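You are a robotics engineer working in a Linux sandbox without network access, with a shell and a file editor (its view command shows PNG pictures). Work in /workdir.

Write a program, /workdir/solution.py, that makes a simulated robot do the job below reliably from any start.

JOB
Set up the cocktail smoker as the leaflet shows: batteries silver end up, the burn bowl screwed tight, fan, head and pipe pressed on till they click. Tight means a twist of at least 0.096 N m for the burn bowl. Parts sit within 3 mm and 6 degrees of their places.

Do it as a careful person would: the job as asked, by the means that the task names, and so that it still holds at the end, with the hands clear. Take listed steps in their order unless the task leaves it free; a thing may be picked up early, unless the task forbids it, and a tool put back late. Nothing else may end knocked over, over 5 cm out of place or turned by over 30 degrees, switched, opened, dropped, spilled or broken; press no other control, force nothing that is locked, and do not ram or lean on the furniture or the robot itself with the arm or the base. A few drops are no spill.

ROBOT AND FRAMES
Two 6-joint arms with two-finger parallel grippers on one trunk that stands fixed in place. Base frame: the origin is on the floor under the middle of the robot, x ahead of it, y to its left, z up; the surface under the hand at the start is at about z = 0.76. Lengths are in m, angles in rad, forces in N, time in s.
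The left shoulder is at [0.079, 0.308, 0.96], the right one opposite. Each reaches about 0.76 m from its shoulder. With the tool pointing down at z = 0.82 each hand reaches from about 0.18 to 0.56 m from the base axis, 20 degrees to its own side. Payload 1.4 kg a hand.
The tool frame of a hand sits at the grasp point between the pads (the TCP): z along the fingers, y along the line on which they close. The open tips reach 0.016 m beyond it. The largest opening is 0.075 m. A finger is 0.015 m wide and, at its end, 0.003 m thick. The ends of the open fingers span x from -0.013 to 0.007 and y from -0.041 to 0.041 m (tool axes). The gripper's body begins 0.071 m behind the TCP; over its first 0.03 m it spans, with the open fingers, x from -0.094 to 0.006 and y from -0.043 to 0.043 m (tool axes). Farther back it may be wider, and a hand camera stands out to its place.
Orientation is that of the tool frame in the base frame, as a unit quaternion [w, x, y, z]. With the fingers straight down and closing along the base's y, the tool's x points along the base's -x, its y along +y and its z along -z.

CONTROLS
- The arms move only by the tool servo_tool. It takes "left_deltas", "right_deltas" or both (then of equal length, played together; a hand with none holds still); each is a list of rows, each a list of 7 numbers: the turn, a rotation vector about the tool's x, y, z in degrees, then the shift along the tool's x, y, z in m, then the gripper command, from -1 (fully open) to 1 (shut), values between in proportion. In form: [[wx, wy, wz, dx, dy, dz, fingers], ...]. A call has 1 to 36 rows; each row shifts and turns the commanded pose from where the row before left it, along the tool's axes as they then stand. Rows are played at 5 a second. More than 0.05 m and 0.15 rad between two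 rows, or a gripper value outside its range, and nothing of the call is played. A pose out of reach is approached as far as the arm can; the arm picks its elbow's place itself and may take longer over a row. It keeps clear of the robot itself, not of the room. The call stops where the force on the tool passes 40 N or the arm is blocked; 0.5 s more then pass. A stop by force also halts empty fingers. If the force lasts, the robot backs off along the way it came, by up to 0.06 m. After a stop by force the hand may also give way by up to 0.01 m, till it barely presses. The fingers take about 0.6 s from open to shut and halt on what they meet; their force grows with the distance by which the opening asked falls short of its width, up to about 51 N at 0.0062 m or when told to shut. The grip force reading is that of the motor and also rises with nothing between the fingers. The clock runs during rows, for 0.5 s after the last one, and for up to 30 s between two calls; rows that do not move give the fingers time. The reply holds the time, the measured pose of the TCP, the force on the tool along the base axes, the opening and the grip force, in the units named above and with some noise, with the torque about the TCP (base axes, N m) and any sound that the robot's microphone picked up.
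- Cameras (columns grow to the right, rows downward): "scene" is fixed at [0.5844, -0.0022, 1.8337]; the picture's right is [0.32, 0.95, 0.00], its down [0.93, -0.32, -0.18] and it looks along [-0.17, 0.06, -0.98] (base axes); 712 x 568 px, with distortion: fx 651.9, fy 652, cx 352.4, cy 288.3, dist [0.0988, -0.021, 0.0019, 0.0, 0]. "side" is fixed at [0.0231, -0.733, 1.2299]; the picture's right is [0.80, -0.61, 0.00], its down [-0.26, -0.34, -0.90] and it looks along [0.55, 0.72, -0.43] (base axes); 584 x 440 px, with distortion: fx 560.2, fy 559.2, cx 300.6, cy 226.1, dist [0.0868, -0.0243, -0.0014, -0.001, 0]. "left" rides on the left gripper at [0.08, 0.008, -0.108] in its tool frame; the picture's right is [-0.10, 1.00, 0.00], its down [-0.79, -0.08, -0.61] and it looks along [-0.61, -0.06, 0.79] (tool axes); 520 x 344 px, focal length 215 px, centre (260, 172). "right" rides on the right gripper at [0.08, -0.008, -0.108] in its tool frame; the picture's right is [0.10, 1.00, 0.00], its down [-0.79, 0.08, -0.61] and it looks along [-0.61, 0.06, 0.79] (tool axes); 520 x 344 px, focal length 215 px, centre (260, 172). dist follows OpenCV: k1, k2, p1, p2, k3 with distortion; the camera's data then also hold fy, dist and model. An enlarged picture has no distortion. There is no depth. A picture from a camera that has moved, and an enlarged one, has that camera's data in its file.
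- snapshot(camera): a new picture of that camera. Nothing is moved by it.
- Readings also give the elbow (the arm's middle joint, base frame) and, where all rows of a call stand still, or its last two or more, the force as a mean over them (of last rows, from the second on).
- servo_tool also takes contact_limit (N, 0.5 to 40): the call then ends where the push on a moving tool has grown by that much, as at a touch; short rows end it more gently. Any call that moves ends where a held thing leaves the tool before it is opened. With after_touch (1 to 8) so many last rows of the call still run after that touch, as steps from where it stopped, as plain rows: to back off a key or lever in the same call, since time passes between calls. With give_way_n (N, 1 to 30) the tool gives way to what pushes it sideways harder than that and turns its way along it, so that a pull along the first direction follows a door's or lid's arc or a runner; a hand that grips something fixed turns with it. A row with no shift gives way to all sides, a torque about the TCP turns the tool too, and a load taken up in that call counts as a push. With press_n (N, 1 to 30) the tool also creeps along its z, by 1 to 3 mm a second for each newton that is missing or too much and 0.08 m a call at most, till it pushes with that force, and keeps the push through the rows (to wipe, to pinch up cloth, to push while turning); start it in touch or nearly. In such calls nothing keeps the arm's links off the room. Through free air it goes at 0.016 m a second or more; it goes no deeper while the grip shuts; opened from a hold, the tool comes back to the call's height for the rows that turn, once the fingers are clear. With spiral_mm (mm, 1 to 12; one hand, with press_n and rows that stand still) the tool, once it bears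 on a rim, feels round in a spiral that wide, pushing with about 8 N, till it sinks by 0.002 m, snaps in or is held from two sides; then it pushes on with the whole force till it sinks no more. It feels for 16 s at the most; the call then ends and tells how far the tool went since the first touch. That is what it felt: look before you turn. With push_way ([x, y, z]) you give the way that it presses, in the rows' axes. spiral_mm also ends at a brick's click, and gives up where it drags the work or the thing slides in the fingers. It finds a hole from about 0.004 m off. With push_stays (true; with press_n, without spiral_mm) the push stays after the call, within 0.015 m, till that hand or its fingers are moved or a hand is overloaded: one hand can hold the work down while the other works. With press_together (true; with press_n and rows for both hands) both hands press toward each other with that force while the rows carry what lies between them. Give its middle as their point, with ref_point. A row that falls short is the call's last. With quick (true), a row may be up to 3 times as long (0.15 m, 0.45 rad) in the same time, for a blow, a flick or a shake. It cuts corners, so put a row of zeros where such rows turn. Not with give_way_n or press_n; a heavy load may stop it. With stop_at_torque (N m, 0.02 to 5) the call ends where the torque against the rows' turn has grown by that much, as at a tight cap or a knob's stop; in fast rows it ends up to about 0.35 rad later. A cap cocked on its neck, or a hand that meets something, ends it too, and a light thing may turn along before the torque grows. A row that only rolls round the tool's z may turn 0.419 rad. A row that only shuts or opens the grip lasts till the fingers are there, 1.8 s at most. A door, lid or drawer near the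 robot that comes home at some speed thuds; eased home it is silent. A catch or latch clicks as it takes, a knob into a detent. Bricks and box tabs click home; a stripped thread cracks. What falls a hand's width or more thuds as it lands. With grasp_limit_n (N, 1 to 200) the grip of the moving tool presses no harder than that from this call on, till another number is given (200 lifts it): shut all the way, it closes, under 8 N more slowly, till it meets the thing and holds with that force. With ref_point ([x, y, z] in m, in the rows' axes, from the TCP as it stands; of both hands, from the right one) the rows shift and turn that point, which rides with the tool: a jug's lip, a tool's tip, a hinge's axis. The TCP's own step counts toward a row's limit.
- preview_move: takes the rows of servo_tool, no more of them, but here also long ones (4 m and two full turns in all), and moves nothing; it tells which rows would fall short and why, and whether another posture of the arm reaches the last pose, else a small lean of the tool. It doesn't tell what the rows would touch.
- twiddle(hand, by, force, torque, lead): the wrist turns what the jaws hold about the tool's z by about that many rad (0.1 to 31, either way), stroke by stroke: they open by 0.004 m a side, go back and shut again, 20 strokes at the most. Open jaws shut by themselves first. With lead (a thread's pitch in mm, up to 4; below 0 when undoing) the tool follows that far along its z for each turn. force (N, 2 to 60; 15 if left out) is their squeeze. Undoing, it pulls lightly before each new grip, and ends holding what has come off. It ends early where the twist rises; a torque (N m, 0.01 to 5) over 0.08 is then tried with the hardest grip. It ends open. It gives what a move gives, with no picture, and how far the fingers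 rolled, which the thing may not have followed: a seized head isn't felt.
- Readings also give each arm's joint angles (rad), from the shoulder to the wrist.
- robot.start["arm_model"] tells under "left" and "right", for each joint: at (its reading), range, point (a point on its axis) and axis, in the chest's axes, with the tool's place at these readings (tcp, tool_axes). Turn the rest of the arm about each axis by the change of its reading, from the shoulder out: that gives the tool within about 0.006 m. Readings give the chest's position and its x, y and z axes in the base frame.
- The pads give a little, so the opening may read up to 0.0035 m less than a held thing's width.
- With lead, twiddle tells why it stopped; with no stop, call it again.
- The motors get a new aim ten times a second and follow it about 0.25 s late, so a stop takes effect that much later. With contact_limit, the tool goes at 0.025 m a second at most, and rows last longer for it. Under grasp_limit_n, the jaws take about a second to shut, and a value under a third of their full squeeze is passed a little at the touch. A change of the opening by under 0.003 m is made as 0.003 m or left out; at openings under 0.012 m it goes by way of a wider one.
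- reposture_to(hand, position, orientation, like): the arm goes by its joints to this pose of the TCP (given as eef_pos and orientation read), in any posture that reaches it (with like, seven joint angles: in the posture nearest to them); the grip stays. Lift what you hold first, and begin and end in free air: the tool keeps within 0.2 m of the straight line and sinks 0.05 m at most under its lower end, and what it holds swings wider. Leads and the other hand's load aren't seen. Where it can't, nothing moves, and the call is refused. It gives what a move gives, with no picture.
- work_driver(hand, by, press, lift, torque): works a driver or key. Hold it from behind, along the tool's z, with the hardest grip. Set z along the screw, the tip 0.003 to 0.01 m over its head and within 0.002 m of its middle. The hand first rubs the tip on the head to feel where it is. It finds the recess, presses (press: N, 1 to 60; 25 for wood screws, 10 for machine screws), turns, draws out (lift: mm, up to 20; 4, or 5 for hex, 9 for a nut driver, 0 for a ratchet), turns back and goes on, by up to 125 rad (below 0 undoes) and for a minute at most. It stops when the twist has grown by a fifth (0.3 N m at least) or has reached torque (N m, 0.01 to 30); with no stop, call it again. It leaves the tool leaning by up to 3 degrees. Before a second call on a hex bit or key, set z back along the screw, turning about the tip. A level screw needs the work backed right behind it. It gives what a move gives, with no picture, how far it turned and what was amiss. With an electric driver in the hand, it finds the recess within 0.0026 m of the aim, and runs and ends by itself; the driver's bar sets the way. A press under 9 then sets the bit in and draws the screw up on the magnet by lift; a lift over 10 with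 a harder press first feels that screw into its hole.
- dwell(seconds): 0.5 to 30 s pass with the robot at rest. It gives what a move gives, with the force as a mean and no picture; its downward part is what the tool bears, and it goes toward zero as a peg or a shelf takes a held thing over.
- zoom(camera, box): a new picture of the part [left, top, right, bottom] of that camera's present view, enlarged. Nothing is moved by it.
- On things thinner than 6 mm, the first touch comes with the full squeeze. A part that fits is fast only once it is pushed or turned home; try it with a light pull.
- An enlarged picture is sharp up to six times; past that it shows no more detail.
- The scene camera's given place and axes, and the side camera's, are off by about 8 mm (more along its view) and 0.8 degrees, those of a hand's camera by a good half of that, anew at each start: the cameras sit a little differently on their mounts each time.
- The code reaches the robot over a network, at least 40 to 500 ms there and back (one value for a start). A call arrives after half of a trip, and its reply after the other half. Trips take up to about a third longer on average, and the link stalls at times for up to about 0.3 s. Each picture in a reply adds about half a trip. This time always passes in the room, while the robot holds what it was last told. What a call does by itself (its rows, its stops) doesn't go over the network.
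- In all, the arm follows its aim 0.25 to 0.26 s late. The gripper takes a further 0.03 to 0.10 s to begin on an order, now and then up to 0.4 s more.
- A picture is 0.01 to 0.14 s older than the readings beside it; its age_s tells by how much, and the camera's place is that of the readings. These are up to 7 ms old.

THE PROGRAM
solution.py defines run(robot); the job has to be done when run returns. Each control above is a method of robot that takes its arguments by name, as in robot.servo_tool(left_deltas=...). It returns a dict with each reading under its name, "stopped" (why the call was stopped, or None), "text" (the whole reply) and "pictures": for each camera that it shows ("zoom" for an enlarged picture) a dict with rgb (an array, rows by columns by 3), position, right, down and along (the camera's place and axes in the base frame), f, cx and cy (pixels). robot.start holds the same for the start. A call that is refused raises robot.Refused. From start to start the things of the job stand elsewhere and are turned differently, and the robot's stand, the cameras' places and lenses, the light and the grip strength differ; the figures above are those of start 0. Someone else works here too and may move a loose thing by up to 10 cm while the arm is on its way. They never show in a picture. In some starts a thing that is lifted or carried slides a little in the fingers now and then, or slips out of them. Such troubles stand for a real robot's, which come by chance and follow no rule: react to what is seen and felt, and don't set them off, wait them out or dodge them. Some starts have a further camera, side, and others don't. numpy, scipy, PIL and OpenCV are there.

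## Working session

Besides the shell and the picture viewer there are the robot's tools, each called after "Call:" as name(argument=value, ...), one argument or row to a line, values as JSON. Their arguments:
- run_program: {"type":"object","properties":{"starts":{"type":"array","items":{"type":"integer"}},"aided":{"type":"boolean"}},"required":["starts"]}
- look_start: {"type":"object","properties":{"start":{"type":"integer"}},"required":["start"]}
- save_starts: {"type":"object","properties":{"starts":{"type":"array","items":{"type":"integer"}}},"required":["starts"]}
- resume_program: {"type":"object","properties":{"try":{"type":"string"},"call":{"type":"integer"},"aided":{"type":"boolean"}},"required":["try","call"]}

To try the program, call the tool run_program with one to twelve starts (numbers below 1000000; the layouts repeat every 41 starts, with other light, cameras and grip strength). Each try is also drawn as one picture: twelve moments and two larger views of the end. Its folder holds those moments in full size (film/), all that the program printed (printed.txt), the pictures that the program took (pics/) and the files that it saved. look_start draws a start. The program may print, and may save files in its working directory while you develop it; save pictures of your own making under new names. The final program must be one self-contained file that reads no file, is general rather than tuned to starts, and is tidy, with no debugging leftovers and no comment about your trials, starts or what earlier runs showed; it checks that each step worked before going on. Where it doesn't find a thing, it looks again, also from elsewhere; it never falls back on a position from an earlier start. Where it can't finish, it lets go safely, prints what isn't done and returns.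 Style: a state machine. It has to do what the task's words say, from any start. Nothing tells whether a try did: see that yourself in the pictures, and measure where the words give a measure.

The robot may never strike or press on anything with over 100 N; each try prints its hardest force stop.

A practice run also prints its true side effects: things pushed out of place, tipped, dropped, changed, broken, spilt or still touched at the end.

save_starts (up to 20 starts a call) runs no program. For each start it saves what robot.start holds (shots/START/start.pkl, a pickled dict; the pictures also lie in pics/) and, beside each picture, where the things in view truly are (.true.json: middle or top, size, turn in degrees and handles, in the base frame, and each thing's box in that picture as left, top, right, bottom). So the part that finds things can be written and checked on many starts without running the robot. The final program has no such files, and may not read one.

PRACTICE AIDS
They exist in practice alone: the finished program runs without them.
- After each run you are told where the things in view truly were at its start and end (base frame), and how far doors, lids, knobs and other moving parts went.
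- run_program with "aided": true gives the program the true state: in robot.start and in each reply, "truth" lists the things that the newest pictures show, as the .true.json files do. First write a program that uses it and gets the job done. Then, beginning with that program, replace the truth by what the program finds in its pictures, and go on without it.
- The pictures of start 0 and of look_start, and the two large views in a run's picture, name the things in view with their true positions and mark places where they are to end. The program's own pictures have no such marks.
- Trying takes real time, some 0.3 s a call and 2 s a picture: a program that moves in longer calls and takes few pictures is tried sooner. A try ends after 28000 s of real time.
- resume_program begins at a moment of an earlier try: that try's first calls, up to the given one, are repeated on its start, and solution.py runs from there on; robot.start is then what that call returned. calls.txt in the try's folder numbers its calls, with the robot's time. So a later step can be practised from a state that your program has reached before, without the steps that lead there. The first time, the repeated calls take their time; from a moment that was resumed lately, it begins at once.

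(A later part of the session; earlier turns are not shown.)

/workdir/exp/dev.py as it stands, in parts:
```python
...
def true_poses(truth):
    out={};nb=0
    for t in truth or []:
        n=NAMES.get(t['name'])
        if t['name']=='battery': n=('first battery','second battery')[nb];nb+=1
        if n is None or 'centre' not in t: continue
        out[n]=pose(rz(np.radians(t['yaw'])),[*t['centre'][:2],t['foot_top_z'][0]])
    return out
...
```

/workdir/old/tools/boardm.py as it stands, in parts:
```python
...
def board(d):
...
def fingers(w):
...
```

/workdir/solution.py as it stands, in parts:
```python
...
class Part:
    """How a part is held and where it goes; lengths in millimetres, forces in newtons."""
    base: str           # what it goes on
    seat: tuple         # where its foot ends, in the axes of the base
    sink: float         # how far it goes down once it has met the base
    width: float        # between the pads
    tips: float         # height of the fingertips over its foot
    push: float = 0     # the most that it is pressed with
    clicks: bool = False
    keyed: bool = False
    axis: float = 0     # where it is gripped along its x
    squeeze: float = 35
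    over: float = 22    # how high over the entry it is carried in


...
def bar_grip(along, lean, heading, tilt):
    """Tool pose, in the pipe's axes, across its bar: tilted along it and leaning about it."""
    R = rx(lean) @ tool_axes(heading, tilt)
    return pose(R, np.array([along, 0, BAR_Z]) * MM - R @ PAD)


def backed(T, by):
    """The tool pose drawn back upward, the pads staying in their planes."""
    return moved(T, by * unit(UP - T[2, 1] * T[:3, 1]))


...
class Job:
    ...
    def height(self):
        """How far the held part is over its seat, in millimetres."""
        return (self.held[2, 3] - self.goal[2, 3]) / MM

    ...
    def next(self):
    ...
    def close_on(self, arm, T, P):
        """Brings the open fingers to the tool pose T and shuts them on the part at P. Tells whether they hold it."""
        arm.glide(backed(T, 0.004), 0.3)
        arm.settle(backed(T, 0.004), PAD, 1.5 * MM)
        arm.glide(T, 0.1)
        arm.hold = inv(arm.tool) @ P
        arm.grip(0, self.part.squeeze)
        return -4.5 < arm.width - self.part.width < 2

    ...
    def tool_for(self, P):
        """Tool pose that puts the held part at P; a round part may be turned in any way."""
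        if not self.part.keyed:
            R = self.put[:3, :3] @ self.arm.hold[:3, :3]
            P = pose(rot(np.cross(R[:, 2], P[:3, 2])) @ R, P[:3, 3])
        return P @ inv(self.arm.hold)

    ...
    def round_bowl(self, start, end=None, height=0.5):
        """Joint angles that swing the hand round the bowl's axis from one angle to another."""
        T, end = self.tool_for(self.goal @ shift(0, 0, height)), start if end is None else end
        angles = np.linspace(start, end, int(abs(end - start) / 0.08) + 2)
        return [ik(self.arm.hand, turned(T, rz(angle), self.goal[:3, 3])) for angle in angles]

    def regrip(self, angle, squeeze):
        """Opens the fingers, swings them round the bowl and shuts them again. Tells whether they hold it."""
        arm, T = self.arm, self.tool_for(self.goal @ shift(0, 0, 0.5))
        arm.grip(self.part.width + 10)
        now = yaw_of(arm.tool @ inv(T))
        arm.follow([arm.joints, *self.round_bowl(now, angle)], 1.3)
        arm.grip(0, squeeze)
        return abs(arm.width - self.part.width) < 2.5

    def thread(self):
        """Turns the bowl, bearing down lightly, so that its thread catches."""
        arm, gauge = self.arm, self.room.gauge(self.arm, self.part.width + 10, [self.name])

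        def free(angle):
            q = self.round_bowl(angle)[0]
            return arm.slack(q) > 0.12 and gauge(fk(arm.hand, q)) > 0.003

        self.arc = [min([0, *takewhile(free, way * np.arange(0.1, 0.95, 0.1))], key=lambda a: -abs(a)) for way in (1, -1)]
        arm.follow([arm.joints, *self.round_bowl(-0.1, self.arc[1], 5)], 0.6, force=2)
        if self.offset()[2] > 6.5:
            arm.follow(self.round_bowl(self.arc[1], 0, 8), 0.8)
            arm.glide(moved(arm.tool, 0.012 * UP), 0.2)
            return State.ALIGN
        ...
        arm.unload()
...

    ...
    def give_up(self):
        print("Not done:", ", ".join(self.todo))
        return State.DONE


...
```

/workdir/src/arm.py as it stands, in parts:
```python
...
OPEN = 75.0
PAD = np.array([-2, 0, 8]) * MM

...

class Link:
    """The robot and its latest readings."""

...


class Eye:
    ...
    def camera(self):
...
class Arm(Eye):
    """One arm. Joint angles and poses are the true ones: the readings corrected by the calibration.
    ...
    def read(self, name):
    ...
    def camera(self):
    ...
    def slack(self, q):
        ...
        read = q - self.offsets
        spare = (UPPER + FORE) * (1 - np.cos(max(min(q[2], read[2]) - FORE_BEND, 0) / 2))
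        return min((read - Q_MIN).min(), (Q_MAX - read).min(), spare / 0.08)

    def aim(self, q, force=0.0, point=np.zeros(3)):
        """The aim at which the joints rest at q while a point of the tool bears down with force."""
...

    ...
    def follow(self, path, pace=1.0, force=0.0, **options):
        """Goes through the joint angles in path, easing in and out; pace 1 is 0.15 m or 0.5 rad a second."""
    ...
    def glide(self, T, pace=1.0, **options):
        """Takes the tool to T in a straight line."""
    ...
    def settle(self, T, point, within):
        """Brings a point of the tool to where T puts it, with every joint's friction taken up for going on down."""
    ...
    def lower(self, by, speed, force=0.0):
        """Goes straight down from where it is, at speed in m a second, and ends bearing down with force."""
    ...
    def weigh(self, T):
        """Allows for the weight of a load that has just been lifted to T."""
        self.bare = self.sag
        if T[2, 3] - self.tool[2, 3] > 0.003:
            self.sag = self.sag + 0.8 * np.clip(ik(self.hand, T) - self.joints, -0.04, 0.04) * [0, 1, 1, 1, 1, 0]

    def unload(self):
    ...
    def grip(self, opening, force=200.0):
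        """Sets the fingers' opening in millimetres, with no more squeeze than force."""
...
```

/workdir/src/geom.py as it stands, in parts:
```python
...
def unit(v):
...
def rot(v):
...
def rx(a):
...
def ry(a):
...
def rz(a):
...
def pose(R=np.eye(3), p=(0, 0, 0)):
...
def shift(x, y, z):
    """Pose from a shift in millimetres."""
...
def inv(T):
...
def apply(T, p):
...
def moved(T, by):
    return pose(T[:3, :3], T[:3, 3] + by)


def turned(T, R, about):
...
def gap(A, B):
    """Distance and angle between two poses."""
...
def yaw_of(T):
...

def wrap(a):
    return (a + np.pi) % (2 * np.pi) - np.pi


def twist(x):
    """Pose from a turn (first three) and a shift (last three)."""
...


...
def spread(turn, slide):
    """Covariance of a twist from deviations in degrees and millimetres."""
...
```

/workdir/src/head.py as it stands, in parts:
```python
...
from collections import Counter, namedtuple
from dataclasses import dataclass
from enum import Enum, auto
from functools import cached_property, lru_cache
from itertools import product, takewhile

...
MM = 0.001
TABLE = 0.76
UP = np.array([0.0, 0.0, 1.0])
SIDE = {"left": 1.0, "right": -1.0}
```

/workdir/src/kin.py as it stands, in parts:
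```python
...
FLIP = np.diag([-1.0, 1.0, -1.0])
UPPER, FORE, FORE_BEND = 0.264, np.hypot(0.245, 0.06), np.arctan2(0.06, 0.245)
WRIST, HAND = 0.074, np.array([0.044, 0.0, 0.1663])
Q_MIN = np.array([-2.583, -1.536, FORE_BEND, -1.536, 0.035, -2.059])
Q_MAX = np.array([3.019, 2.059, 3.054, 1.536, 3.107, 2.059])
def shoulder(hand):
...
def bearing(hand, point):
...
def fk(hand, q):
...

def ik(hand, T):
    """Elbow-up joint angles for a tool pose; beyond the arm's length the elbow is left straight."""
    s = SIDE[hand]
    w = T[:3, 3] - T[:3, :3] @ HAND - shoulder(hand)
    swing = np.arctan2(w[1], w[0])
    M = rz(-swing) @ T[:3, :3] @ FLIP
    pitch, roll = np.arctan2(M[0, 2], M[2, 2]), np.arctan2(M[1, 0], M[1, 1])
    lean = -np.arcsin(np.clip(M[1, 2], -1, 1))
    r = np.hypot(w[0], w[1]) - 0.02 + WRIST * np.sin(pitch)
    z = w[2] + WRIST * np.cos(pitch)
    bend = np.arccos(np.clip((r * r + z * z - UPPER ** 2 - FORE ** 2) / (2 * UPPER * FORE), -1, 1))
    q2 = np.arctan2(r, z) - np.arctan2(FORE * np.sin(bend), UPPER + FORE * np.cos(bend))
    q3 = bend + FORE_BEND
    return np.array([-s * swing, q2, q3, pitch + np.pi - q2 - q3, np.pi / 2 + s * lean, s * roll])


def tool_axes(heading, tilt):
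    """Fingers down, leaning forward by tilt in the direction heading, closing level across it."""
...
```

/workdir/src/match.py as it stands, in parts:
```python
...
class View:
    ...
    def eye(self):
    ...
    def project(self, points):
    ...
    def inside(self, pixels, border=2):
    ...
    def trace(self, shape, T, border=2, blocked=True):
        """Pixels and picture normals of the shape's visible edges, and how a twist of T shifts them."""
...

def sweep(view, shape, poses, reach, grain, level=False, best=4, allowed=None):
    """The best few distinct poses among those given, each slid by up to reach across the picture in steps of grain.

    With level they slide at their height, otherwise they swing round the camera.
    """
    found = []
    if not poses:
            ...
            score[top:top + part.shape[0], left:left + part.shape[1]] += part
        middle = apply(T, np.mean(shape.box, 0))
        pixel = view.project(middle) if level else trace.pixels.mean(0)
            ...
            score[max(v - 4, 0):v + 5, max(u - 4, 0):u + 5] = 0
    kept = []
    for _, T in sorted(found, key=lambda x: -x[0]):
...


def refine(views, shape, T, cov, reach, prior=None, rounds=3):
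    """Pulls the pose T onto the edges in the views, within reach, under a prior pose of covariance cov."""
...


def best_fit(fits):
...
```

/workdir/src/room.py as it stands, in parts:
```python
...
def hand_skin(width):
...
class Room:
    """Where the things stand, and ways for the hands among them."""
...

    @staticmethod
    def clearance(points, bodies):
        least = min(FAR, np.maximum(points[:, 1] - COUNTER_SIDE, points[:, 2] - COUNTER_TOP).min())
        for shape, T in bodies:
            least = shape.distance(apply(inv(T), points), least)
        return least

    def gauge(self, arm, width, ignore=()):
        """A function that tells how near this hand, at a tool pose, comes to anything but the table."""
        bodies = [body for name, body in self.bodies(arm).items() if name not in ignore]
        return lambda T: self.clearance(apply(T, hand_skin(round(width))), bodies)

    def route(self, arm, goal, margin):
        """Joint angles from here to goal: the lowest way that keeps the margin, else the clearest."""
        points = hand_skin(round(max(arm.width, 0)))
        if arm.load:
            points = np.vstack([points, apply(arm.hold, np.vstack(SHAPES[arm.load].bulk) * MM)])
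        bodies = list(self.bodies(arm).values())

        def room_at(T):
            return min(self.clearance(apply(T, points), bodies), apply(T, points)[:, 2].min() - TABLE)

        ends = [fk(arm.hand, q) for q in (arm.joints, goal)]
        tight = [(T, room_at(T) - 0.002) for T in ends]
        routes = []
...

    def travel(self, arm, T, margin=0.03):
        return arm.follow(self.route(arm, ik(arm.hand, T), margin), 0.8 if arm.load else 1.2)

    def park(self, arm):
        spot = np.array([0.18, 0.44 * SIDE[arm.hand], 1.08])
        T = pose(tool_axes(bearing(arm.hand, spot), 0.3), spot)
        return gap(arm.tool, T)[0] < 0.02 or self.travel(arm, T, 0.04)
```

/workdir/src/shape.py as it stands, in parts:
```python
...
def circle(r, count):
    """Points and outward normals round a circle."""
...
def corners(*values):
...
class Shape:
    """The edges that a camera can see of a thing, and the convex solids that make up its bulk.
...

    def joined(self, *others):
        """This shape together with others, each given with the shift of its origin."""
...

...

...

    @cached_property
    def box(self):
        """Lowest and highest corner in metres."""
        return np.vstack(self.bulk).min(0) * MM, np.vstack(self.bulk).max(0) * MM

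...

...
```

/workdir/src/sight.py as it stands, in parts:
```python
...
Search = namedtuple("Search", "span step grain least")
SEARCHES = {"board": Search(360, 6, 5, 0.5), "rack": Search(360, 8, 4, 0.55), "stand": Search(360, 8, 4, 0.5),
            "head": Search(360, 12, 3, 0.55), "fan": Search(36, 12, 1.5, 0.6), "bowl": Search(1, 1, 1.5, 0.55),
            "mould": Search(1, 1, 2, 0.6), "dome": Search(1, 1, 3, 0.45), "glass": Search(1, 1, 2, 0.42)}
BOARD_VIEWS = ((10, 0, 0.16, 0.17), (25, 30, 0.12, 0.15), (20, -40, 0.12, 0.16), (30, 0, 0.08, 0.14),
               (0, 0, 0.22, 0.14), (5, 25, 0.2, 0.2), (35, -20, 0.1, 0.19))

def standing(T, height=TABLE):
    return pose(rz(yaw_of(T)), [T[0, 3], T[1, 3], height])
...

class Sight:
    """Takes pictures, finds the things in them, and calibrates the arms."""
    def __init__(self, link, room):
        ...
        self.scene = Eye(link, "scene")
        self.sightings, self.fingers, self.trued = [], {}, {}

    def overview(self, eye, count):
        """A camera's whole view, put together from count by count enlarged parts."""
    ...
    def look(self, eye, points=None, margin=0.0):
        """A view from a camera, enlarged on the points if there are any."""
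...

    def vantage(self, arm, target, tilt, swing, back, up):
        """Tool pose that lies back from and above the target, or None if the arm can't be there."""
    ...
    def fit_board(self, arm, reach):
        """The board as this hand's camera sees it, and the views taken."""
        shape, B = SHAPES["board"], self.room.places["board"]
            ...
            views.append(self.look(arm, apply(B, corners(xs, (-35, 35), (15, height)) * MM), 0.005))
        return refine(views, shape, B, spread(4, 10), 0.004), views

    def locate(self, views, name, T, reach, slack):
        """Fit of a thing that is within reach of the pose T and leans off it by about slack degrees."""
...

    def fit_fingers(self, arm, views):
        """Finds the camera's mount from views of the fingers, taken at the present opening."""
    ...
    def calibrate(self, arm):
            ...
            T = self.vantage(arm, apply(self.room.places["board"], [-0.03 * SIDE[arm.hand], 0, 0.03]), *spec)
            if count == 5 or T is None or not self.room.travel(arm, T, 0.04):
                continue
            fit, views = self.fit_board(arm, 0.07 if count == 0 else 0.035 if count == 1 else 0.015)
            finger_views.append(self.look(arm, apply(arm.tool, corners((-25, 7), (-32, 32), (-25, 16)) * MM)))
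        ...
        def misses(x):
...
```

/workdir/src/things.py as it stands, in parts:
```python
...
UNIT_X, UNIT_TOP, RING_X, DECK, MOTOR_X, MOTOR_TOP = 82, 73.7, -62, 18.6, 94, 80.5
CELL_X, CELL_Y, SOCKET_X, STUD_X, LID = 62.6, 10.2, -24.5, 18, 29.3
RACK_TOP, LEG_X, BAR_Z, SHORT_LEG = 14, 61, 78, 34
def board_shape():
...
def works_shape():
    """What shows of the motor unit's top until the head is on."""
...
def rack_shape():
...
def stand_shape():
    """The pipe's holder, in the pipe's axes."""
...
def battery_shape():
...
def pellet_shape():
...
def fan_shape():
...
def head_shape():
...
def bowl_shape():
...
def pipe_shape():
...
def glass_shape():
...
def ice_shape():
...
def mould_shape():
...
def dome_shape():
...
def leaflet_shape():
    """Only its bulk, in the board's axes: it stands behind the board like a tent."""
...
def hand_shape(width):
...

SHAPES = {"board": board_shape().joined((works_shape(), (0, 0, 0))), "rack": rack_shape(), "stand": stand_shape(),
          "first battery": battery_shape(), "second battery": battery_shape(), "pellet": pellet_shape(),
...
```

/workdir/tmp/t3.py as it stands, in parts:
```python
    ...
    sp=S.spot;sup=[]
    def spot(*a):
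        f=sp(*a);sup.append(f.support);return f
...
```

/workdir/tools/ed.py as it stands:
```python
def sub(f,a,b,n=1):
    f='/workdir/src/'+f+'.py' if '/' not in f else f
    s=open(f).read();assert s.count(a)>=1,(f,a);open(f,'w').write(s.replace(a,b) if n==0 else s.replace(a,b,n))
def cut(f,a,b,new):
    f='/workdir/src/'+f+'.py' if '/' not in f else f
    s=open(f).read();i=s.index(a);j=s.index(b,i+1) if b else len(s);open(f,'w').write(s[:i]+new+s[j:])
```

View /workdir/runs/012_start0/film.png

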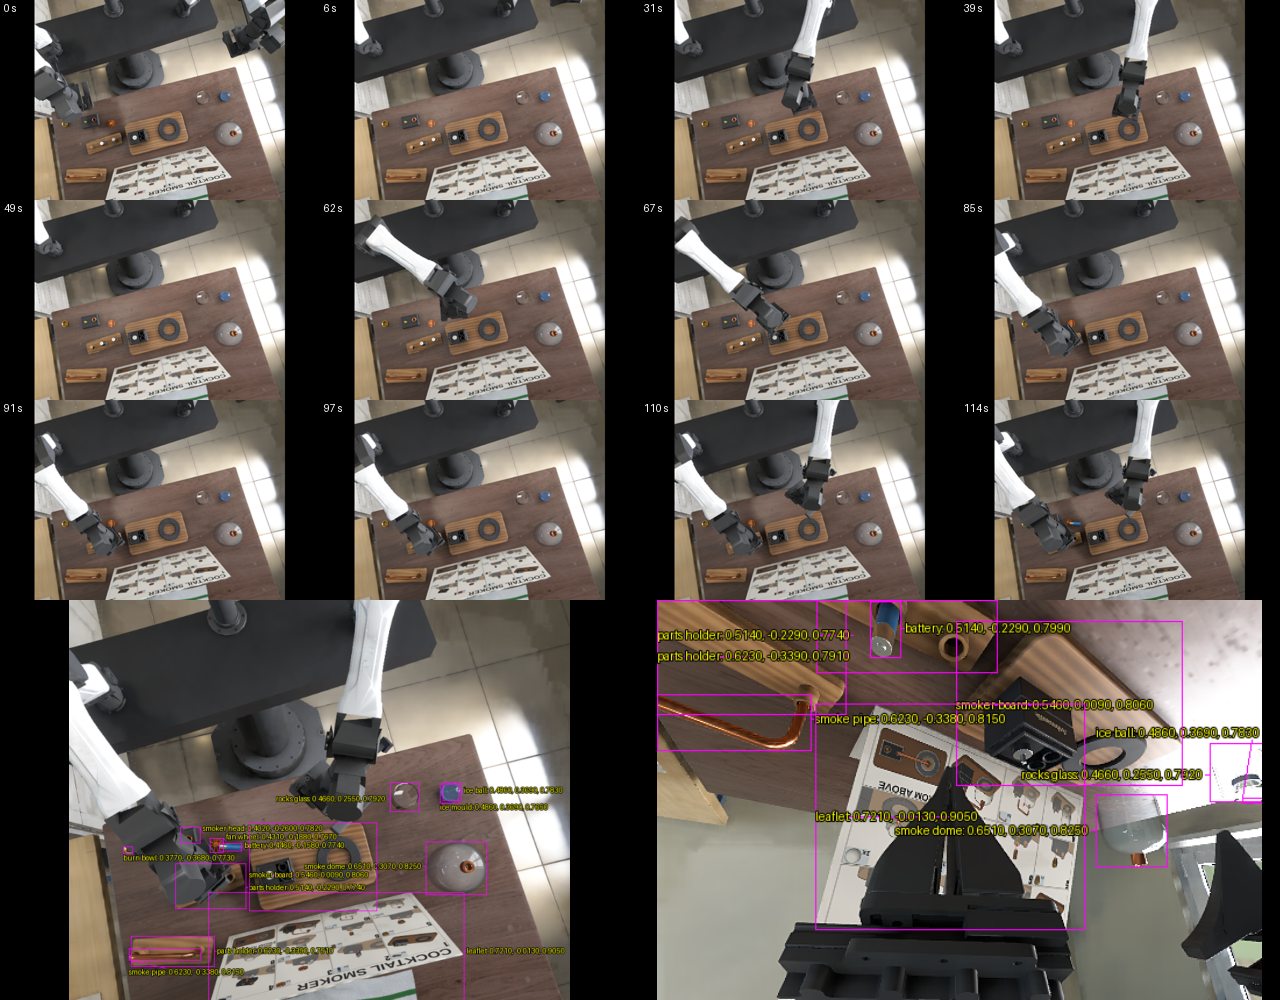

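```bash
cd /workdir; cp -r src old/src_021; grep -h -o "heard[^]]*" runs/*/log.txt | sort | uniq -c
cat > tmp/ed1.py <<'EOF'
exec(open('/workdir/tools/ed.py').read())
sub('head','from dataclasses','from contextlib import suppress\nfrom dataclasses')
sub('head','import product, takewhile','import permutations, product, takewhile')
sub('geom','''    return pose(T[:3, :3], T[:3, 3] + by)''','''    T = T.copy()
    T[..., :3, 3] += by
    return T''')
cut('geom','def wrap(a):','def twist(x)','')
cut('kin','def ik(hand, T):','def tool_axes','''def ik(hand, T):
    """Elbow-up joint angles for a tool pose, or for an array of them; out of reach the elbow is left straight."""
    s, R = SIDE[hand], T[..., :3, :3]
    x, y, z = (T[..., :3, 3] - R @ HAND - shoulder(hand)).T
    swing, M = np.arctan2(y, x), (R @ FLIP).T
    ahead, aside = np.cos(swing) * M[:, 0] + np.sin(swing) * M[:, 1], np.cos(swing) * M[:, 1] - np.sin(swing) * M[:, 0]
    pitch, roll = np.arctan2(ahead[2], M[2, 2]), np.arctan2(aside[0], aside[1])
    lean = -np.arcsin(np.clip(aside[2], -1, 1))
    r, z = np.hypot(x, y) - 0.02 + WRIST * np.sin(pitch), z + WRIST * np.cos(pitch)
    bend = np.arccos(np.clip((r * r + z * z - UPPER ** 2 - FORE ** 2) / (2 * UPPER * FORE), -1, 1))
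    q2 = np.arctan2(r, z) - np.arctan2(FORE * np.sin(bend), UPPER + FORE * np.cos(bend))
    q3 = bend + FORE_BEND
    return np.array([-s * swing, q2, q3, pitch + np.pi - q2 - q3, np.pi / 2 + s * lean, s * roll]).T


''')
cut('arm','        spare = (UPPER + FORE)','    def aim(','''        spare = (UPPER + FORE) * (1 - np.cos(np.maximum(np.minimum(q, read)[..., 2] - FORE_BEND, 0) / 2))
        return np.minimum(np.minimum(read - Q_MIN, Q_MAX - read).min(-1), spare / 0.08)

''')
sub('arm','''class Link:''','''class Blocked(Exception):
    """An arm has met something on its way."""


class Link:''')
cut('shape','    def joined(','    @cached_property','''    @staticmethod
    def joined(members):
        """One shape made of several, each given with its pose."""
        whole = Shape()
        for shape, T in members:
            at = pose(T[:3, :3], T[:3, 3] / MM)

            def carry(seen, at=at):
                def carried(eye):
                    points, normals, shows = seen(apply(inv(at), eye))
                    return apply(at, points), normals @ at[:3, :3].T, shows
                return carried

            whole.edges += [(carry(seen), tint) for seen, tint in shape.edges]
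            whole.opaque += [planes @ inv(T) for planes in shape.opaque]
            whole.bulk += [apply(at, points) for points in shape.bulk]
        return whole

    @cached_property
    def points(self):
        """Corners of the bulk in metres."""
        return np.vstack(self.bulk) * MM

''')
cut('shape','''        """Lowest and highest corner in metres."""''','    @cached_property','''        return np.array([self.points.min(0), self.points.max(0)])

    @cached_property
    def middle(self):
        return self.box.mean(0)

''')
sub('match','np.mean(shape.box, 0)','shape.middle')
cut('things','SHAPES = {','','''def lying(radius, length):
    return shift(-length / 2, 0, radius) @ pose(ry(np.pi / 2))


def capsized(height):
    return shift(0, 0, height) @ pose(ry(np.pi))


UPRIGHT = np.eye(4)
SHAPES = {"board": Shape.joined([(board_shape(), UPRIGHT), (works_shape(), UPRIGHT)]), "rack": rack_shape(),
          "stand": stand_shape(), "first battery": battery_shape(), "second battery": battery_shape(),
          "pellet": pellet_shape(), "fan": fan_shape(), "head": head_shape(), "bowl": bowl_shape(), "pipe": pipe_shape(),
          "glass": glass_shape(), "ice": ice_shape(), "mould": mould_shape(), "dome": dome_shape(),
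          "leaflet": leaflet_shape()}
HOLDERS = {"rack": {"first battery": shift(-52, 0, RACK_TOP), "second battery": shift(0, 0, RACK_TOP),
                    "pellet": shift(52, 0, RACK_TOP)},
           "stand": {"pipe": shift(0, 0, RACK_TOP)}, "mould": {"ice": shift(0, 0, 3)}}
TUMBLED = {"first battery": [lying(7.1, 50)], "second battery": [lying(7.1, 50)], "pellet": [lying(7.55, 30)],
           "fan": [capsized(13.8), lying(16, 13)], "bowl": [capsized(26.1), lying(13.45, 26)],
           "pipe": [shift(0, 40 * way, 4.95) @ pose(rx(way * np.pi / 2)) for way in (1, -1)]}
''')
cut('room','        """A function that tells','    def route','''        """A function that tells how near this hand, at a tool pose, comes to anything; its tips may touch the table."""
        bodies, points = [body for name, body in self.bodies(arm).items() if name not in ignore], hand_skin(round(width))
        floor = TABLE - np.clip(points[:, 2], -0.01, 0.012)
        return lambda T: min(self.clearance(apply(T, points), bodies), (apply(T, points)[:, 2] - floor).min())

''')
sub('room','apply(arm.hold, np.vstack(SHAPES[arm.load].bulk) * MM)','apply(arm.hold, SHAPES[arm.load].points)')
cut('room','    def travel(','','''    def travel(self, arm, T, margin=0.03):
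        if not arm.follow(self.route(arm, ik(arm.hand, T), margin), 0.8 if arm.load else 1.2):
            raise Blocked(arm)

    def hover(self, arm, x, y, z, tilt):
        """Takes the hand to a place in the air on its own side, facing away from its shoulder."""
        spot = np.array([x, y * SIDE[arm.hand], z])
        T = pose(tool_axes(bearing(arm.hand, spot), tilt), spot)
        if gap(arm.tool, T)[0] > 0.02:
            self.travel(arm, T, 0.04)

    def park(self, arm):
        self.hover(arm, 0.18, 0.44, 1.08, 0.3)
''')
cut('sight','SEARCHES = {','BOARD_VIEWS','''SEARCHES = {"board": Search(360, 6, 5, 0.5), "rack": Search(360, 8, 4, 0.55), "first battery": Search(1, 1, 1.2, 0.55),
            "second battery": Search(1, 1, 1.2, 0.55), "pellet": Search(1, 1, 1.2, 0.6), "stand": Search(360, 8, 4, 0.5),
            "pipe": Search(360, 5, 2, 0.55), "head": Search(360, 12, 3, 0.55), "fan": Search(36, 12, 1.5, 0.6),
            "bowl": Search(1, 1, 1.5, 0.55), "mould": Search(1, 1, 2, 0.6), "ice": Search(1, 1, 1.5, 0.55),
            "dome": Search(1, 1, 3, 0.45), "glass": Search(1, 1, 2, 0.42)}
LOOKOUTS = ((0.33, 0.3, 1.05, 0.4), (0.33, 0.14, 1.02, 0.2), (0.44, 0.36, 1.0, 0.5), (0.27, 0.32, 1.0, 0.1))
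''')
cut('sight','def standing(','class Sight','''def upright(T):
    return T[2, 2] > 0.7


''')
sub('sight','self.sightings, self.fingers, self.trued = [], {}, {}','self.sightings, self.fingers, self.boards = [], {}, {}')
cut('sight','    def spot(','    def vantage','''    def overviews(self, first):
        """Views of the table, one after another: from the scene camera, then from the hands, first one first."""
        arms = sorted(self.room.arms.values(), key=lambda arm: arm is not first)
        for arm in arms:
            self.room.park(arm)
        yield self.overview(self.scene, 3)
        for lookout, arm in product(LOOKOUTS, arms):
            if not arm.load:
                arm.opening = OPEN
                self.room.hover(arm, *lookout)
                yield self.overview(arm, 3)

    def spot(self, view, shape, search, shunned):
        """Best fit of a shape that stands on the table or on a plate, clear of the other things and the shunned places."""
        reach = np.clip((view.eye[2] - TABLE) * (0.09 if search.span > 1 else 0.055), 0.03, 0.1)
        spots = corners(np.arange(0.26 + reach, 0.82, 2 * reach), np.arange(-0.55 + reach, 0.58, 2 * reach), [TABLE])
        spots = spots[view.inside(view.project(spots), -0.1 * view.size.max())]
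        poses = [pose(rz(a), p) for a in np.radians(np.arange(0, search.span, search.step)) for p in spots]
        view.blockers = others = list(self.room.bodies().values())

        def grounded(T):
            if len(view.trace(shape, T).pixels) < 12 and T[2, 3] > TABLE + RACK_TOP * MM:
                return None
            for height in (0, RACK_TOP, DECK):
                S = moved(T, (view.eye - T[:3, 3]) * height * MM / (view.eye[2] - TABLE))
                free = (self.room.clearance(apply(S, shape.points), others) > -0.015
                        and self.room.clearance(apply(S, [[0, 0, 0.0025]]), others) > 0)
                if free:
                    shows = len(view.trace(shape, S).pixels) > 0.4 * len(view.trace(shape, S, -1000, blocked=False).pixels)
                    return S if shows and all(np.linalg.norm(S[:2, 3] - p[:2]) > 0.02 for p in shunned) else None

        found = sweep(view, shape, poses, 1.45 * reach, search.grain * MM, best=8, grounded=grounded)
        return best_fit([refine([view], shape, T, spread((0.3, 0.3, 6), (6, 6, 2)), 0.006, rounds=4) for T in found])

    def survey(self, view, layouts, shunned):
        """The places of the things in whichever layout fits a view from above best; nothing if none fits."""
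        found, best = {}, 0
        for layout in layouts:
            name, rest = next(iter(layout.items()))
            search = SEARCHES[name]
            if abs(rest[2, 2]) < 0.7 and search.span < 360:
                search = search._replace(span=360, step=12)
            fit = self.spot(view, Shape.joined([(SHAPES[member], at) for member, at in layout.items()]), search, shunned)
            if fit.support > max(search.least, best):
                height = min((0, RACK_TOP, DECK), key=lambda level: abs(TABLE + level * MM - fit.pose[2, 3]))
                T = pose(rz(yaw_of(fit.pose)), [*fit.pose[:2, 3], TABLE + height * MM])
                found, best = {member: T @ at for member, at in layout.items()}, fit.support
        return found

'''.replace('''            if len(view.trace(shape, T).pixels) < 12 and T[2, 3] > TABLE + RACK_TOP * MM:
                return None
''',''))
cut('sight','    def locate(','    def fit_fingers','''    def locate(self, views, name, guesses, reach, slack):
        """Fit of a thing that is within reach of one of the guessed poses, the first by preference.

        It may lean off that pose by about slack degrees.
        """
        shape, cov, fits = SHAPES[name], spread((slack, slack, 5), 4), []
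        yaws = {"fan": (-9, 0, 9, 18), "head": (-8, -4, 0, 4, 8), "pipe": (-6, -3, 0, 3, 6)}.get(name, (0,))
        for T in guesses:
            poses = [T @ pose(rz(a)) for a in np.radians(yaws)]
            starts = [T] + [S for view in views for S in sweep(view, shape, poses, reach, 0.8 * MM, best=2)]
            fits.append(best_fit([refine(views, shape, S, cov, 0.002, rounds=4) for S in starts]))
        return best_fit(fits) if best_fit(fits).support > fits[0].support + 0.04 else fits[0]

    def board_for(self, arm):
        """Where this hand's camera has the board, or None if it sees too little of it."""
        known = self.boards.get(arm)
        if known is None or max(gap(known[0], arm.camera)) > 0.0005:
            fits = (self.fit_board(arm, reach) for reach in (0.012, 0.11))
            sound = (fit.pose for fit in fits if fit.support > 0.5 and np.sqrt(np.diag(fit.cov)[3:]).max() < MM)
            self.boards[arm] = arm.camera, next(sound, None)
        return self.boards[arm][1]

    def views_of(self, name, T, reach):
        """Close views of a thing near the pose T on the board, each camera put right by what it sees of the board."""
        views = []
        for arm in self.room.arms.values():
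            if self.board_for(arm) is not None:
                change = self.room.places["board"] @ inv(self.board_for(arm))
                views.append(self.look(arm, apply(inv(change) @ T, SHAPES[name].points), reach))
                views[-1].camera = change @ arm.camera
        return views

''')
sub('sight','''"""The board as this hand's camera sees it, and the views taken."""''','''"""Fit of the board, within reach of its known place, as this hand's camera sees it."""''')
sub('sight','spread(4, 10), 0.004), views','spread(4, 10), 0.004)')
sub('sight','''            if count == 5 or T is None or not self.room.travel(arm, T, 0.04):
                continue
            fit, views = self''','''            if count == 5 or T is None:
                continue
            self.room.travel(arm, T, 0.04)
            fit = self''')
sub('match','''def sweep(view, shape, poses, reach, grain, level=False, best=4, allowed=None):''','''def sweep(view, shape, poses, reach, grain, best=4, grounded=None):''')
sub('match','''    With level they slide at their height, otherwise they swing round the camera.
    """
    found = []''','''    They swing round the camera; or, given a function that sets a pose on its ground or refuses it, they slide level.
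    """
    found, level = [], grounded is not None''')
cut('match','    kept = []','def refine','''    tried, kept = [], []
    for _, T in sorted(found, key=lambda x: -x[0]):
        if len(kept) < best and all(gap(T, K)[0] > 3 * grain or gap(T, K)[1] > 0.2 for K in tried):
            S = grounded(T) if level else T
            if S is not None:
                tried.append(T)
                kept.append(S)
    return kept


''')
EOF
python tmp/ed1.py
echo "head geom kin shape things match arm room sight plan job" > src/ORDER
cat > src/plan.py <<'EOF'


# ---------------------------------------------------------------- grips

@dataclass(frozen=True)
class Part:
    """How a part is held and where it goes; lengths in millimetres, forces in newtons."""
    base: str           # what it goes on
    seat: tuple         # where its foot is let go, in the axes of the base
    sink: float         # how far it goes down once it has met the base
    width: float        # between the pads
    tips: float         # height of the fingertips over its foot
    push: float = 0     # the most that it is pressed with while it is held
    crown: tuple = ()   # where the fingertips can press on it
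    clicks: bool = False
    keyed: bool = False
    axis: float = 0     # where it is gripped along its x
    spare: float = 0    # how far from its foot it is picked up if it has tumbled
    squeeze: float = 35
    over: float = 22    # how high over the entry it is carried in
    fall: float = 0     # how far it sinks once it is let go
    play: float = 2.5   # how far aside it may end


PARTS = {
    "first battery": Part("board", (CELL_X, CELL_Y, 43.7), 32.7, 14.2, 36, 28, (0, 0, 50), spare=14),
    "second battery": Part("board", (CELL_X, -CELL_Y, 43.7), 32.7, 14.2, 36, 28, (0, 0, 50), spare=14),
    "fan": Part("board", (MOTOR_X, 0, 82), 9.5, 32, 2, 28, (0, 0, 13.8), clicks=True, spare=6, squeeze=45),
    "head": Part("board", (UNIT_X, 0, UNIT_TOP), 6, 18, 31.5, 24, (-2, 0, LID), clicks=True, keyed=True, axis=SOCKET_X,
                 squeeze=60),
    "bowl": Part("head", (STUD_X, 0, LID), 8.8, 26.9, 12, spare=17),
    "pellet": Part("bowl", (0, 0, 12), 14, 15.1, 18, 4, (0, 0, 29.7), spare=9, squeeze=20),
    "glass": Part("board", (RING_X, 0, DECK), 6.5, 57, 42, squeeze=20),
    "ice": Part("glass", (0, 0, 48.5), 0, 40, 11, squeeze=15, over=28, fall=38, play=8),
    "dome": Part("board", (RING_X, 0, DECK), 6.5, 24, 113.5, squeeze=45, over=75),
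    "pipe": Part("head", (SOCKET_X - LEG_X, 0, 33), 12, 9.9, 0, 32, (41, 0, BAR_Z + 5), clicks=True, keyed=True,
                 squeeze=60),
}
Plan = namedtuple("Plan", "cost arm pick put taker meeting grip", defaults=(np.inf, *[None] * 6))
HEADINGS = np.radians(np.arange(0, 360, 10))


def side_grip(point, heading, tilt):
    """Tool pose with a pad on each side of the upright through a point, the fingertips reaching down to it."""
    R = tool_axes(heading, tilt)
    return pose(R, point + (8 * np.cos(tilt) + 8.5 * np.sin(tilt)) * MM * UP - R @ PAD)


def bar_grip(along, lean, heading, tilt):
    """Tool pose, in the pipe's axes, across its bar: tilted along it and leaning about it."""
    return pose(rx(lean) @ tool_axes(heading, tilt), np.array([along, 0, BAR_Z]) * MM) @ shift(3, 0, -5)


def fitting_grips(name):
    """Rows of grips, in the part's axes, that can put it in place, and what each row costs.

    The grips of one row differ only by a turn of a round part about its axis.
    """
    part = PARTS[name]
    if name == "pipe":
        specs = corners((-30, 0, 30), np.radians(np.arange(-100, 101, 10)), (0, np.pi), np.radians(np.arange(-30, 46, 15)))
        costs = 4 * np.abs(specs[:, 1]) + 6 * np.abs(specs[:, 3]) + (30 - specs[:, 0]) / 6
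        return np.array([[bar_grip(*spec)] for spec in specs]), costs
    tilts, point = np.radians(np.arange(0, 66, 5)), np.array([part.axis, 0, part.tips]) * MM
    grips = np.array([[side_grip(point, heading, tilt) for heading in HEADINGS] for tilt in tilts])
    return (grips.reshape(-1, 1, 4, 4), np.repeat(5 * tilts, len(HEADINGS))) if part.keyed else (grips, 5 * tilts)


def rescue_grips(name, P):
    """Grips, in the part's axes, that take it up from the tumbled pose P, and what each costs."""
    axis, spots = P[:3, 2], [(0, 0, PARTS[name].spare)]
    if name == "pipe":
        axis, spots = P[:3, 0], [(-30, 0, BAR_Z), (0, 0, BAR_Z)]
    points = apply(P, np.array(spots) * MM)
    points[:, 2] = np.maximum(points[:, 2] - 0.009, apply(P, SHAPES[name].points)[:, 2].min() + MM)
    headings = HEADINGS if abs(axis[2]) > 0.7 else np.arctan2(axis[1], axis[0]) + np.array([0, np.pi])
    specs = list(product(points, headings, np.radians(np.arange(-20, 51, 10))))
    return inv(P) @ np.array([side_grip(*spec) for spec in specs]), np.array([3 * abs(spec[2]) for spec in specs])


def backed(T, by):
    """The tool pose drawn back upward, the pads staying in their planes."""
    return moved(T, by * unit(UP - T[2, 1] * T[:3, 1]))


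def strain(arm, tools, lift=0.0, gauge=None):
    """How ill each of the tool poses suits the arm, given that it has to come down to them from lift above."""
    q = ik(arm.hand, tools)
    slack, above = arm.slack(q), arm.slack(ik(arm.hand, moved(tools, lift * UP)))
    cost = 12 * np.maximum(0.5 - slack, 0) + 12 * np.maximum(0.3 - above, 0)
    cost += 0.3 * q[..., 5] ** 2 + 2 * (q[..., 4] - np.pi / 2) ** 2
    cost[np.minimum(slack, above) < 0.08] = np.inf
    if gauge:
        room = np.array([min(gauge(backed(T, by)) for by in (0, 0.015)) for T in tools[cost < np.inf]])
        cost[cost < np.inf] += np.maximum(0.008 - room, 0) / 0.003 + 20 * (room < 0.001)
    return cost


class Planner:
    """Chooses the arms and the grips that take a part from where it is to its goal."""

    def __init__(self, room, name, goal, failed):
        self.room, self.name, self.part, self.failed = room, name, PARTS[name], failed
        self.place, (self.grips, self.costs) = room.places[name], fitting_grips(name)
        self.puts = {}
        for arm in room.arms.values():
            gauge = room.gauge(arm, self.part.width + 5, [name, *["glass"] * (name == "ice")])
            costs = strain(arm, goal @ self.grips, (self.part.sink + self.part.over) * MM, gauge)
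            self.puts[arm] = self.costs + costs.min(1), goal @ self.grips[range(len(costs)), costs.argmin(1)]

    def picking(self, arm, grips):
        """What it costs to pick the part up by each grip; those like one that has failed cost more."""
        tools = self.place @ grips
        costs = strain(arm, tools, 0.05, self.room.gauge(arm, min(self.part.width + 14, OPEN)))
        for T in self.failed:
            costs += 3 * (np.abs((tools - T) * [1, 1, 1, 10]).max((-2, -1)) < 0.3)
        return costs

    def direct(self, arm):
        picks, (puts, tools) = self.picking(arm, self.grips), self.puts[arm]
        row = (picks.min(1) + puts).argmin()
        return Plan(picks[row].min() + puts[row], arm, self.place @ self.grips[row, picks[row].argmin()], tools[row])

    def relayed(self, giver, taker):
        """One hand picks the part up and passes it to the other, which turns it farther than one wrist can."""
        firsts, picks = (self.grips[:, 0], self.costs / 8) if upright(self.place) else rescue_grips(self.name, self.place)
        picks, (puts, tools) = picks + self.picking(giver, firsts), self.puts[taker]
        chosen = [k for k in picks.argsort()[:60] if picks[k] < 20]
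        rows = [(row, G) for row in puts.argsort() if puts[row] < 30 for G in self.grips[row, ::3]][:60]
        if not chosen or not rows:
            return Plan()
        turns = np.radians(corners(range(0, 360, 15), range(0, 121, 30), range(0, 360, 30)))
        middle = pose(p=-SHAPES[self.name].middle)
        meetings = np.array([pose(rz(a) @ ry(b) @ rz(c), [0.33, 0, 0.96]) @ middle for a, b, c in turns])
        gives = np.array([picks[k] + strain(giver, meetings @ firsts[k]) + turns[:, 1] for k in chosen])
        takes = np.array([puts[row] + strain(taker, meetings @ G, 0.02) for row, G in rows])
        totals = np.array([(give + takes).min(1) for give in gives])
        best, width = Plan(), round(self.part.width + 14)
        for a, b in zip(*np.unravel_index(totals.argsort(None), totals.shape)):
            if totals[a, b] >= best.cost:
                break
            first, (row, second) = firsts[chosen[a]], rows[b]
            room = min(self.room.clearance(apply(one, hand_skin(width)), [(hand_shape(width), other)])
                       for one, other in permutations((first, second)))
            cost = totals[a, b] + max(0.02 - room, 0) / 0.003
            if room > 0.004 and cost < best.cost:
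                best = Plan(cost, giver, self.place @ first, tools[row], taker, meetings[(gives[a] + takes[b]).argmin()], second)
        return best

    def best(self):
        arms = self.room.arms.values()
        plans = [self.direct(arm) for arm in arms] if upright(self.place) else []
        if not plans or self.name == "pipe":
            plans += [self.relayed(*pair) for pair in permutations(arms)]
        return min(plans, key=lambda plan: plan.cost)
EOF
cat > src/job.py <<'EOF'


# ---------------------------------------------------------------- the job

TWIST = 0.16    # N m at which the bowl counts as tight, with room over the 0.096 that is asked for
HARDEST = 34    # N, short of the force that stops the arm


class State(Enum):
    CHOOSE = auto()
    FIND = auto()
    CALIBRATE = auto()
    APPROACH = auto()
    GRASP = auto()
    HAND_OVER = auto()
    CARRY = auto()
    ALIGN = auto()
    INSERT = auto()
    PRESS = auto()
    THREAD = auto()
    SCREW = auto()
    TIGHTEN = auto()
    RECENTRE = auto()
    RELEASE = auto()
    CHECK = auto()
    POKE = auto()
    LOST = auto()
    BACK_OFF = auto()
    PUT_DOWN = auto()
    GIVE_UP = auto()
    FINISH = auto()
    DONE = auto()


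class Job:
    """The state machine. Each state is the method of its name, which returns the next state."""

    def __init__(self, robot):
        self.link = Link(robot)
        self.arms = {hand: Arm(self.link, hand) for hand in SIDE}
        self.room = Room(self.arms)
        self.sight = Sight(self.link, self.room)
        self.places = self.room.places
        self.todo, self.untouched = list(PARTS), {"board", *PARTS}
        self.arm, self.plan, self.arc, self.calibrated = self.arms["right"], Plan(), (0, 0), False
        self.visits, self.failed, self.misses, self.clicked = Counter(), [], [], False

    def run(self, state=State.CHOOSE):
        while state is not State.DONE:
            self.visits[state] += 1
            if self.visits[state] > (40 if state in (State.SCREW, State.CHOOSE) else 12):
                state = State.GIVE_UP
            elif self.arm.load and self.arm.width < self.part.width / 2 and state is not State.FINISH:
                state = State.LOST
            try:
                state = getattr(self, state.name.lower())()
            except Slipped:
                state = State.LOST
            except (Blocked, self.link.robot.Refused):
                state = State.BACK_OFF

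    # ------------------------------------------------------------ what is known of the part in hand

    @property
    def name(self):
        return self.todo[0]

    @property
    def part(self):
        return PARTS[self.name]

    @property
    def shape(self):
        return SHAPES[self.name]

    @property
    def other(self):
        return next(arm for arm in self.arms.values() if arm is not self.arm)

    @property
    def goal(self):
        return self.places[self.part.base] @ shift(*self.part.seat)

    @property
    def held(self):
        return self.arm.tool @ self.arm.hold

    @property
    def height(self):
        """How far the held part is over its seat, in millimetres."""
        return (self.held[2, 3] - self.goal[2, 3]) / MM

    @property
    def missing(self):
        return [name for name in SEARCHES if name in ("board", *self.todo) and name not in (*self.places, self.arm.load)]

    def layouts(self, name):
        """The ways in which a thing may stand or lie, each with the poses of all that goes with it."""
        if name not in self.untouched:
            return [{name: rest} for rest in (UPRIGHT, *TUMBLED.get(name, ()))]
        for holder, seats in HOLDERS.items():
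            if name in seats:
                return [{holder: UPRIGHT, **{rider: at for rider, at in seats.items() if rider in self.untouched}}]
        return [{name: UPRIGHT}]

    def set_board(self, B):
        """Takes the board, with all that is on it, to stand at B."""
        self.places["board"] = pose(rz(yaw_of(B)), [*B[:2, 3], TABLE])
        self.places.setdefault("leaflet", self.places["board"])
        for name, part in PARTS.items():
            if name not in self.todo and name not in self.untouched:
                self.places[name] = self.places[part.base] @ shift(*part.seat) @ shift(0, 0, -part.fall)

    def follow_board(self):
        """Takes the board's place from the hands' cameras. Tells how far it has moved: endlessly if neither sees it."""
        was = self.places["board"]
        for arm in (self.arm, self.other):
            if self.sight.board_for(arm) is not None:
                self.set_board(self.sight.board_for(arm))
                return gap(was, self.places["board"])[0]
        del self.places["board"]
        return np.inf

    def tool_for(self, P):
        """Tool pose that puts the held part at P; a round part may be turned in any way."""
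        if not self.part.keyed:
            R = self.plan.put[:3, :3] @ self.arm.hold[:3, :3]
            P = pose(R if self.name == "ice" else rot(np.cross(R[:, 2], P[:3, 2])) @ R, P[:3, 3])
        return P @ inv(self.arm.hold)

    def rise(self, T, P):
        """How far the tool at T has to draw back for its tips to pass over the part at P."""
        return apply(P, self.shape.points)[:, 2].max() - apply(T, TIP)[2] + 0.012

    def pivoted(self, *degrees):
        """The held part's pose, had it turned between the pads by each of these angles."""
        tool = self.arm.tool
        return [turned(self.held, rot(tool[:3, 1] * a), apply(tool, PAD)) for a in np.radians(degrees)]

    def sighted(self, arm, guesses, reach, slack):
        """Where this hand's camera has the part, or None."""
        view = self.sight.look(arm, apply(guesses[0], self.shape.points), reach)
        fit = self.sight.locate([view], self.name, guesses, reach, slack)
        return fit.pose if fit.support > 0.45 else None

    def measure(self, guesses, reach):
        """Where both hands' cameras have the part with respect to the board, or None."""
        fit = self.sight.locate(self.sight.views_of(self.name, guesses[0], reach), self.name, guesses, reach, 2)
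        return fit.pose if fit.support > 0.42 else None

    def offset(self):
        """Where the held part's foot is, in millimetres from its seat."""
        P = self.measure([self.held], 0.004)
        return (inv(self.goal) @ (self.held if P is None else P))[:3, 3] / MM

    # ------------------------------------------------------------ moves that several states make

    def close_on(self, arm, T, P):
        """Brings the open fingers to the tool pose T and shuts them on the part at P. Tells whether they hold it."""
        arm.glide(backed(T, 0.004), 0.3)
        arm.settle(backed(T, 0.004), PAD, 1.5 * MM)
        arm.glide(T, 0.1)
        if gap(arm.tool, T)[0] > 0.0045:
            return False
        arm.hold = inv(arm.tool) @ P
        arm.grip(0, self.part.squeeze)
        if -4 < arm.width - self.part.width < 2:
            return True
        arm.grip(self.part.width + 14)
        return False

    def let_go(self, P, by):
        """Opens the fingers by so many millimetres and draws them up off the part, which stays at P."""
        arm, self.places[self.name] = self.arm, P
        arm.unload()
        arm.grip(self.part.width + by)
        if arm.width < arm.opening - 1.5:
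            arm.grip(arm.width - 3)
        arm.glide(backed(arm.tool, self.rise(arm.tool, P)), 0.25)

    def bear_down(self, T, point, most):
        """Presses ever harder with a point of the tool, over the pose T, until the part is home."""
        arm, force = self.arm, 0

        def level():
            return moved(T, (arm.tool[2, 3] - T[2, 3]) * UP)

        while force < most and arm.lean(level(), point, np.minimum(force + np.array([1, 2, 3, 4, 4, 4]), most)):
            force = min(force + 4, most)
            if "snap" in arm.heard if self.part.clicks else force > 4 and arm.tool[2, 3] - T[2, 3] < -0.1 * force * MM:
                break
        self.clicked |= "snap" in arm.heard
        arm.lean(level(), point, np.linspace(0.8 * force, 0, int(force) // 4 + 2))
        arm.glide(moved(level(), 0.002 * UP), 0.1)

    def round_bowl(self, start, end, height=0.5):
        """Joint angles that swing the hand round the bowl's axis from one angle to another."""
        T, angles = self.tool_for(self.goal @ shift(0, 0, height)), np.linspace(start, end, int(abs(end - start) / 0.08) + 2)
        return [ik(self.arm.hand, turned(T, rz(angle), self.goal[:3, 3])) for angle in angles]

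    def regrip(self, angle, squeeze):
        """Opens the fingers, swings them round the bowl and shuts them again. Tells whether they hold it."""
        arm = self.arm
        arm.grip(self.part.width + 10)
        path = self.round_bowl(yaw_of(arm.tool @ inv(self.tool_for(self.goal))), angle)
        if gap(arm.tool, fk(arm.hand, path[0]))[0] > 0.008:
            return False
        arm.follow([arm.joints, *path], 1.3)
        arm.grip(0, squeeze)
        return abs(arm.width - self.part.width) < 2.5

    # ------------------------------------------------------------ states

    def choose(self):
        if not self.todo:
            return State.FINISH
        if "board" in self.missing or self.calibrated and self.name in self.missing:
            return State.FIND
        if not self.calibrated:
            return State.CALIBRATE
        if self.arm.load:
            return State.CARRY if self.plan.taker in (None, self.arm) else State.HAND_OVER
        return State.APPROACH

    def find(self):
        """Looks for all that is missing, from one place after another."""
        shunned = [p for p, q in combinations(self.misses, 2) if np.linalg.norm(p - q) < 0.02]
        for view in self.sight.overviews(self.arm):
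            for name in self.missing:
                if name in self.missing:
                    found = self.sight.survey(view, self.layouts(name), shunned, self.todo)
                    self.places.update(found)
                    if "board" in found:
                        self.set_board(found["board"])
            if not self.missing or not self.calibrated and "board" in self.places:
                return State.CHOOSE
        hopeless = {"board", self.name} & set(self.missing) and self.visits[State.FIND] > 2 and not self.misses
        self.misses = []
        return State.GIVE_UP if hopeless else State.CHOOSE

    def calibrate(self):
        for arm in self.arms.values():
            if not self.sight.calibrate(arm):
                self.places.clear()
                return State.CHOOSE
            self.room.park(arm)
        self.calibrated = True
        return State.FIND if self.missing else State.CHOOSE

    def approach(self):
        """Plans the grips, and finds the part exactly on the way down to it."""
        self.plan = Planner(self.room, self.name, self.goal, self.failed).best()
        P, pick = self.places[self.name], self.plan.pick
        if self.plan.arm is None:
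            return State.LOST
        self.arm = arm = self.plan.arm
        if gap(self.other.tool, pick)[0] < 0.25:
            self.room.park(self.other)
        arm.opening, turns = min(self.part.width + 18, OPEN), self.part.keyed or abs(P[2, 2]) < 0.7
        self.room.travel(arm, backed(pick, self.rise(pick, P) + 0.025))
        for reach in (0.02, 0.005):
            middle = apply(P, self.shape.middle)
            guesses = [turned(P, rz(a), middle) for a in ((0, np.pi) if turns and reach > 0.01 else (0,))]
            seen = self.sighted(arm, guesses, reach, 0.7 if self.name in self.untouched else 4)
            if seen is None:
                self.failed.append(pick)
                return State.LOST
            yaw, slide = yaw_of(seen @ inv(P)), apply(seen, self.shape.middle) - middle
            self.places[self.name] = P = moved(turned(P, rz(yaw), middle), slide)
            if abs(yaw) > 1:
                return State.APPROACH
            pick = moved(turned(pick, rz(yaw * turns), middle), slide)
            if reach > 0.01:
                arm.glide(backed(pick, self.rise(pick, P)), 0.5)
        self.plan = self.plan._replace(pick=pick)
        return State.GRASP

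    def grasp(self):
        arm, P = self.arm, self.places[self.name]
        self.untouched.discard(self.name)
        if not self.close_on(arm, self.plan.pick, P):
            self.failed.append(self.plan.pick)
            arm.glide(backed(arm.tool, self.rise(arm.tool, P)), 0.3)
            return State.APPROACH
        arm.load, arm.bare = self.name, arm.sag
        del self.places[self.name]
        T = moved(arm.tool, 0.03 * UP)
        arm.glide(T, 0.25)
        arm.weigh(T)
        return State.CHOOSE

    def hand_over(self):
        giver, taker, G = self.arm, self.plan.taker, self.plan.grip
        self.room.park(taker)
        self.room.travel(giver, self.plan.meeting @ inv(giver.hold))
        taker.opening, guesses = self.part.width + 14, self.pivoted(0, -8, 8, -18, 18)
        for reach, back in ((0.02, 60), (0.006, 30)):
            self.room.travel(taker, guesses[0] @ G @ shift(0, 0, -back), 0.015)
            guesses = [self.sighted(taker, guesses, reach, 3)]
            if guesses[0] is None:
                return State.PUT_DOWN
        P = guesses[0]
        giver.hold = inv(giver.tool) @ P
        if not self.close_on(taker, P @ G, P):
            taker.glide(taker.tool @ shift(0, 0, -40), 0.3)
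            return State.HAND_OVER
        giver.unload()
        self.arm, taker.load, taker.bare = taker, self.name, taker.sag
        giver.grip(self.part.width + 14)
        giver.glide(giver.tool @ shift(0, 0, -50), 0.3)
        return State.CARRY

    def carry(self):
        """Puts the free hand where its camera sees the part's place from the side, and brings the part over it."""
        watcher, target = self.other, self.goal[:3, 3] + 0.02 * UP
        swings = np.roll((25, 10, 0), 1 - self.visits[State.CARRY]) * -SIDE[watcher.hand]
        for swing, back in product(swings, (0.19, 0.24)):
            T = self.sight.vantage(watcher, target, 25, swing, back, 0.085)
            if T is not None:
                if gap(watcher.tool, T)[0] > 0.04 or watcher.width < OPEN - 5:
                    watcher.opening = OPEN
                    self.room.travel(watcher, T)
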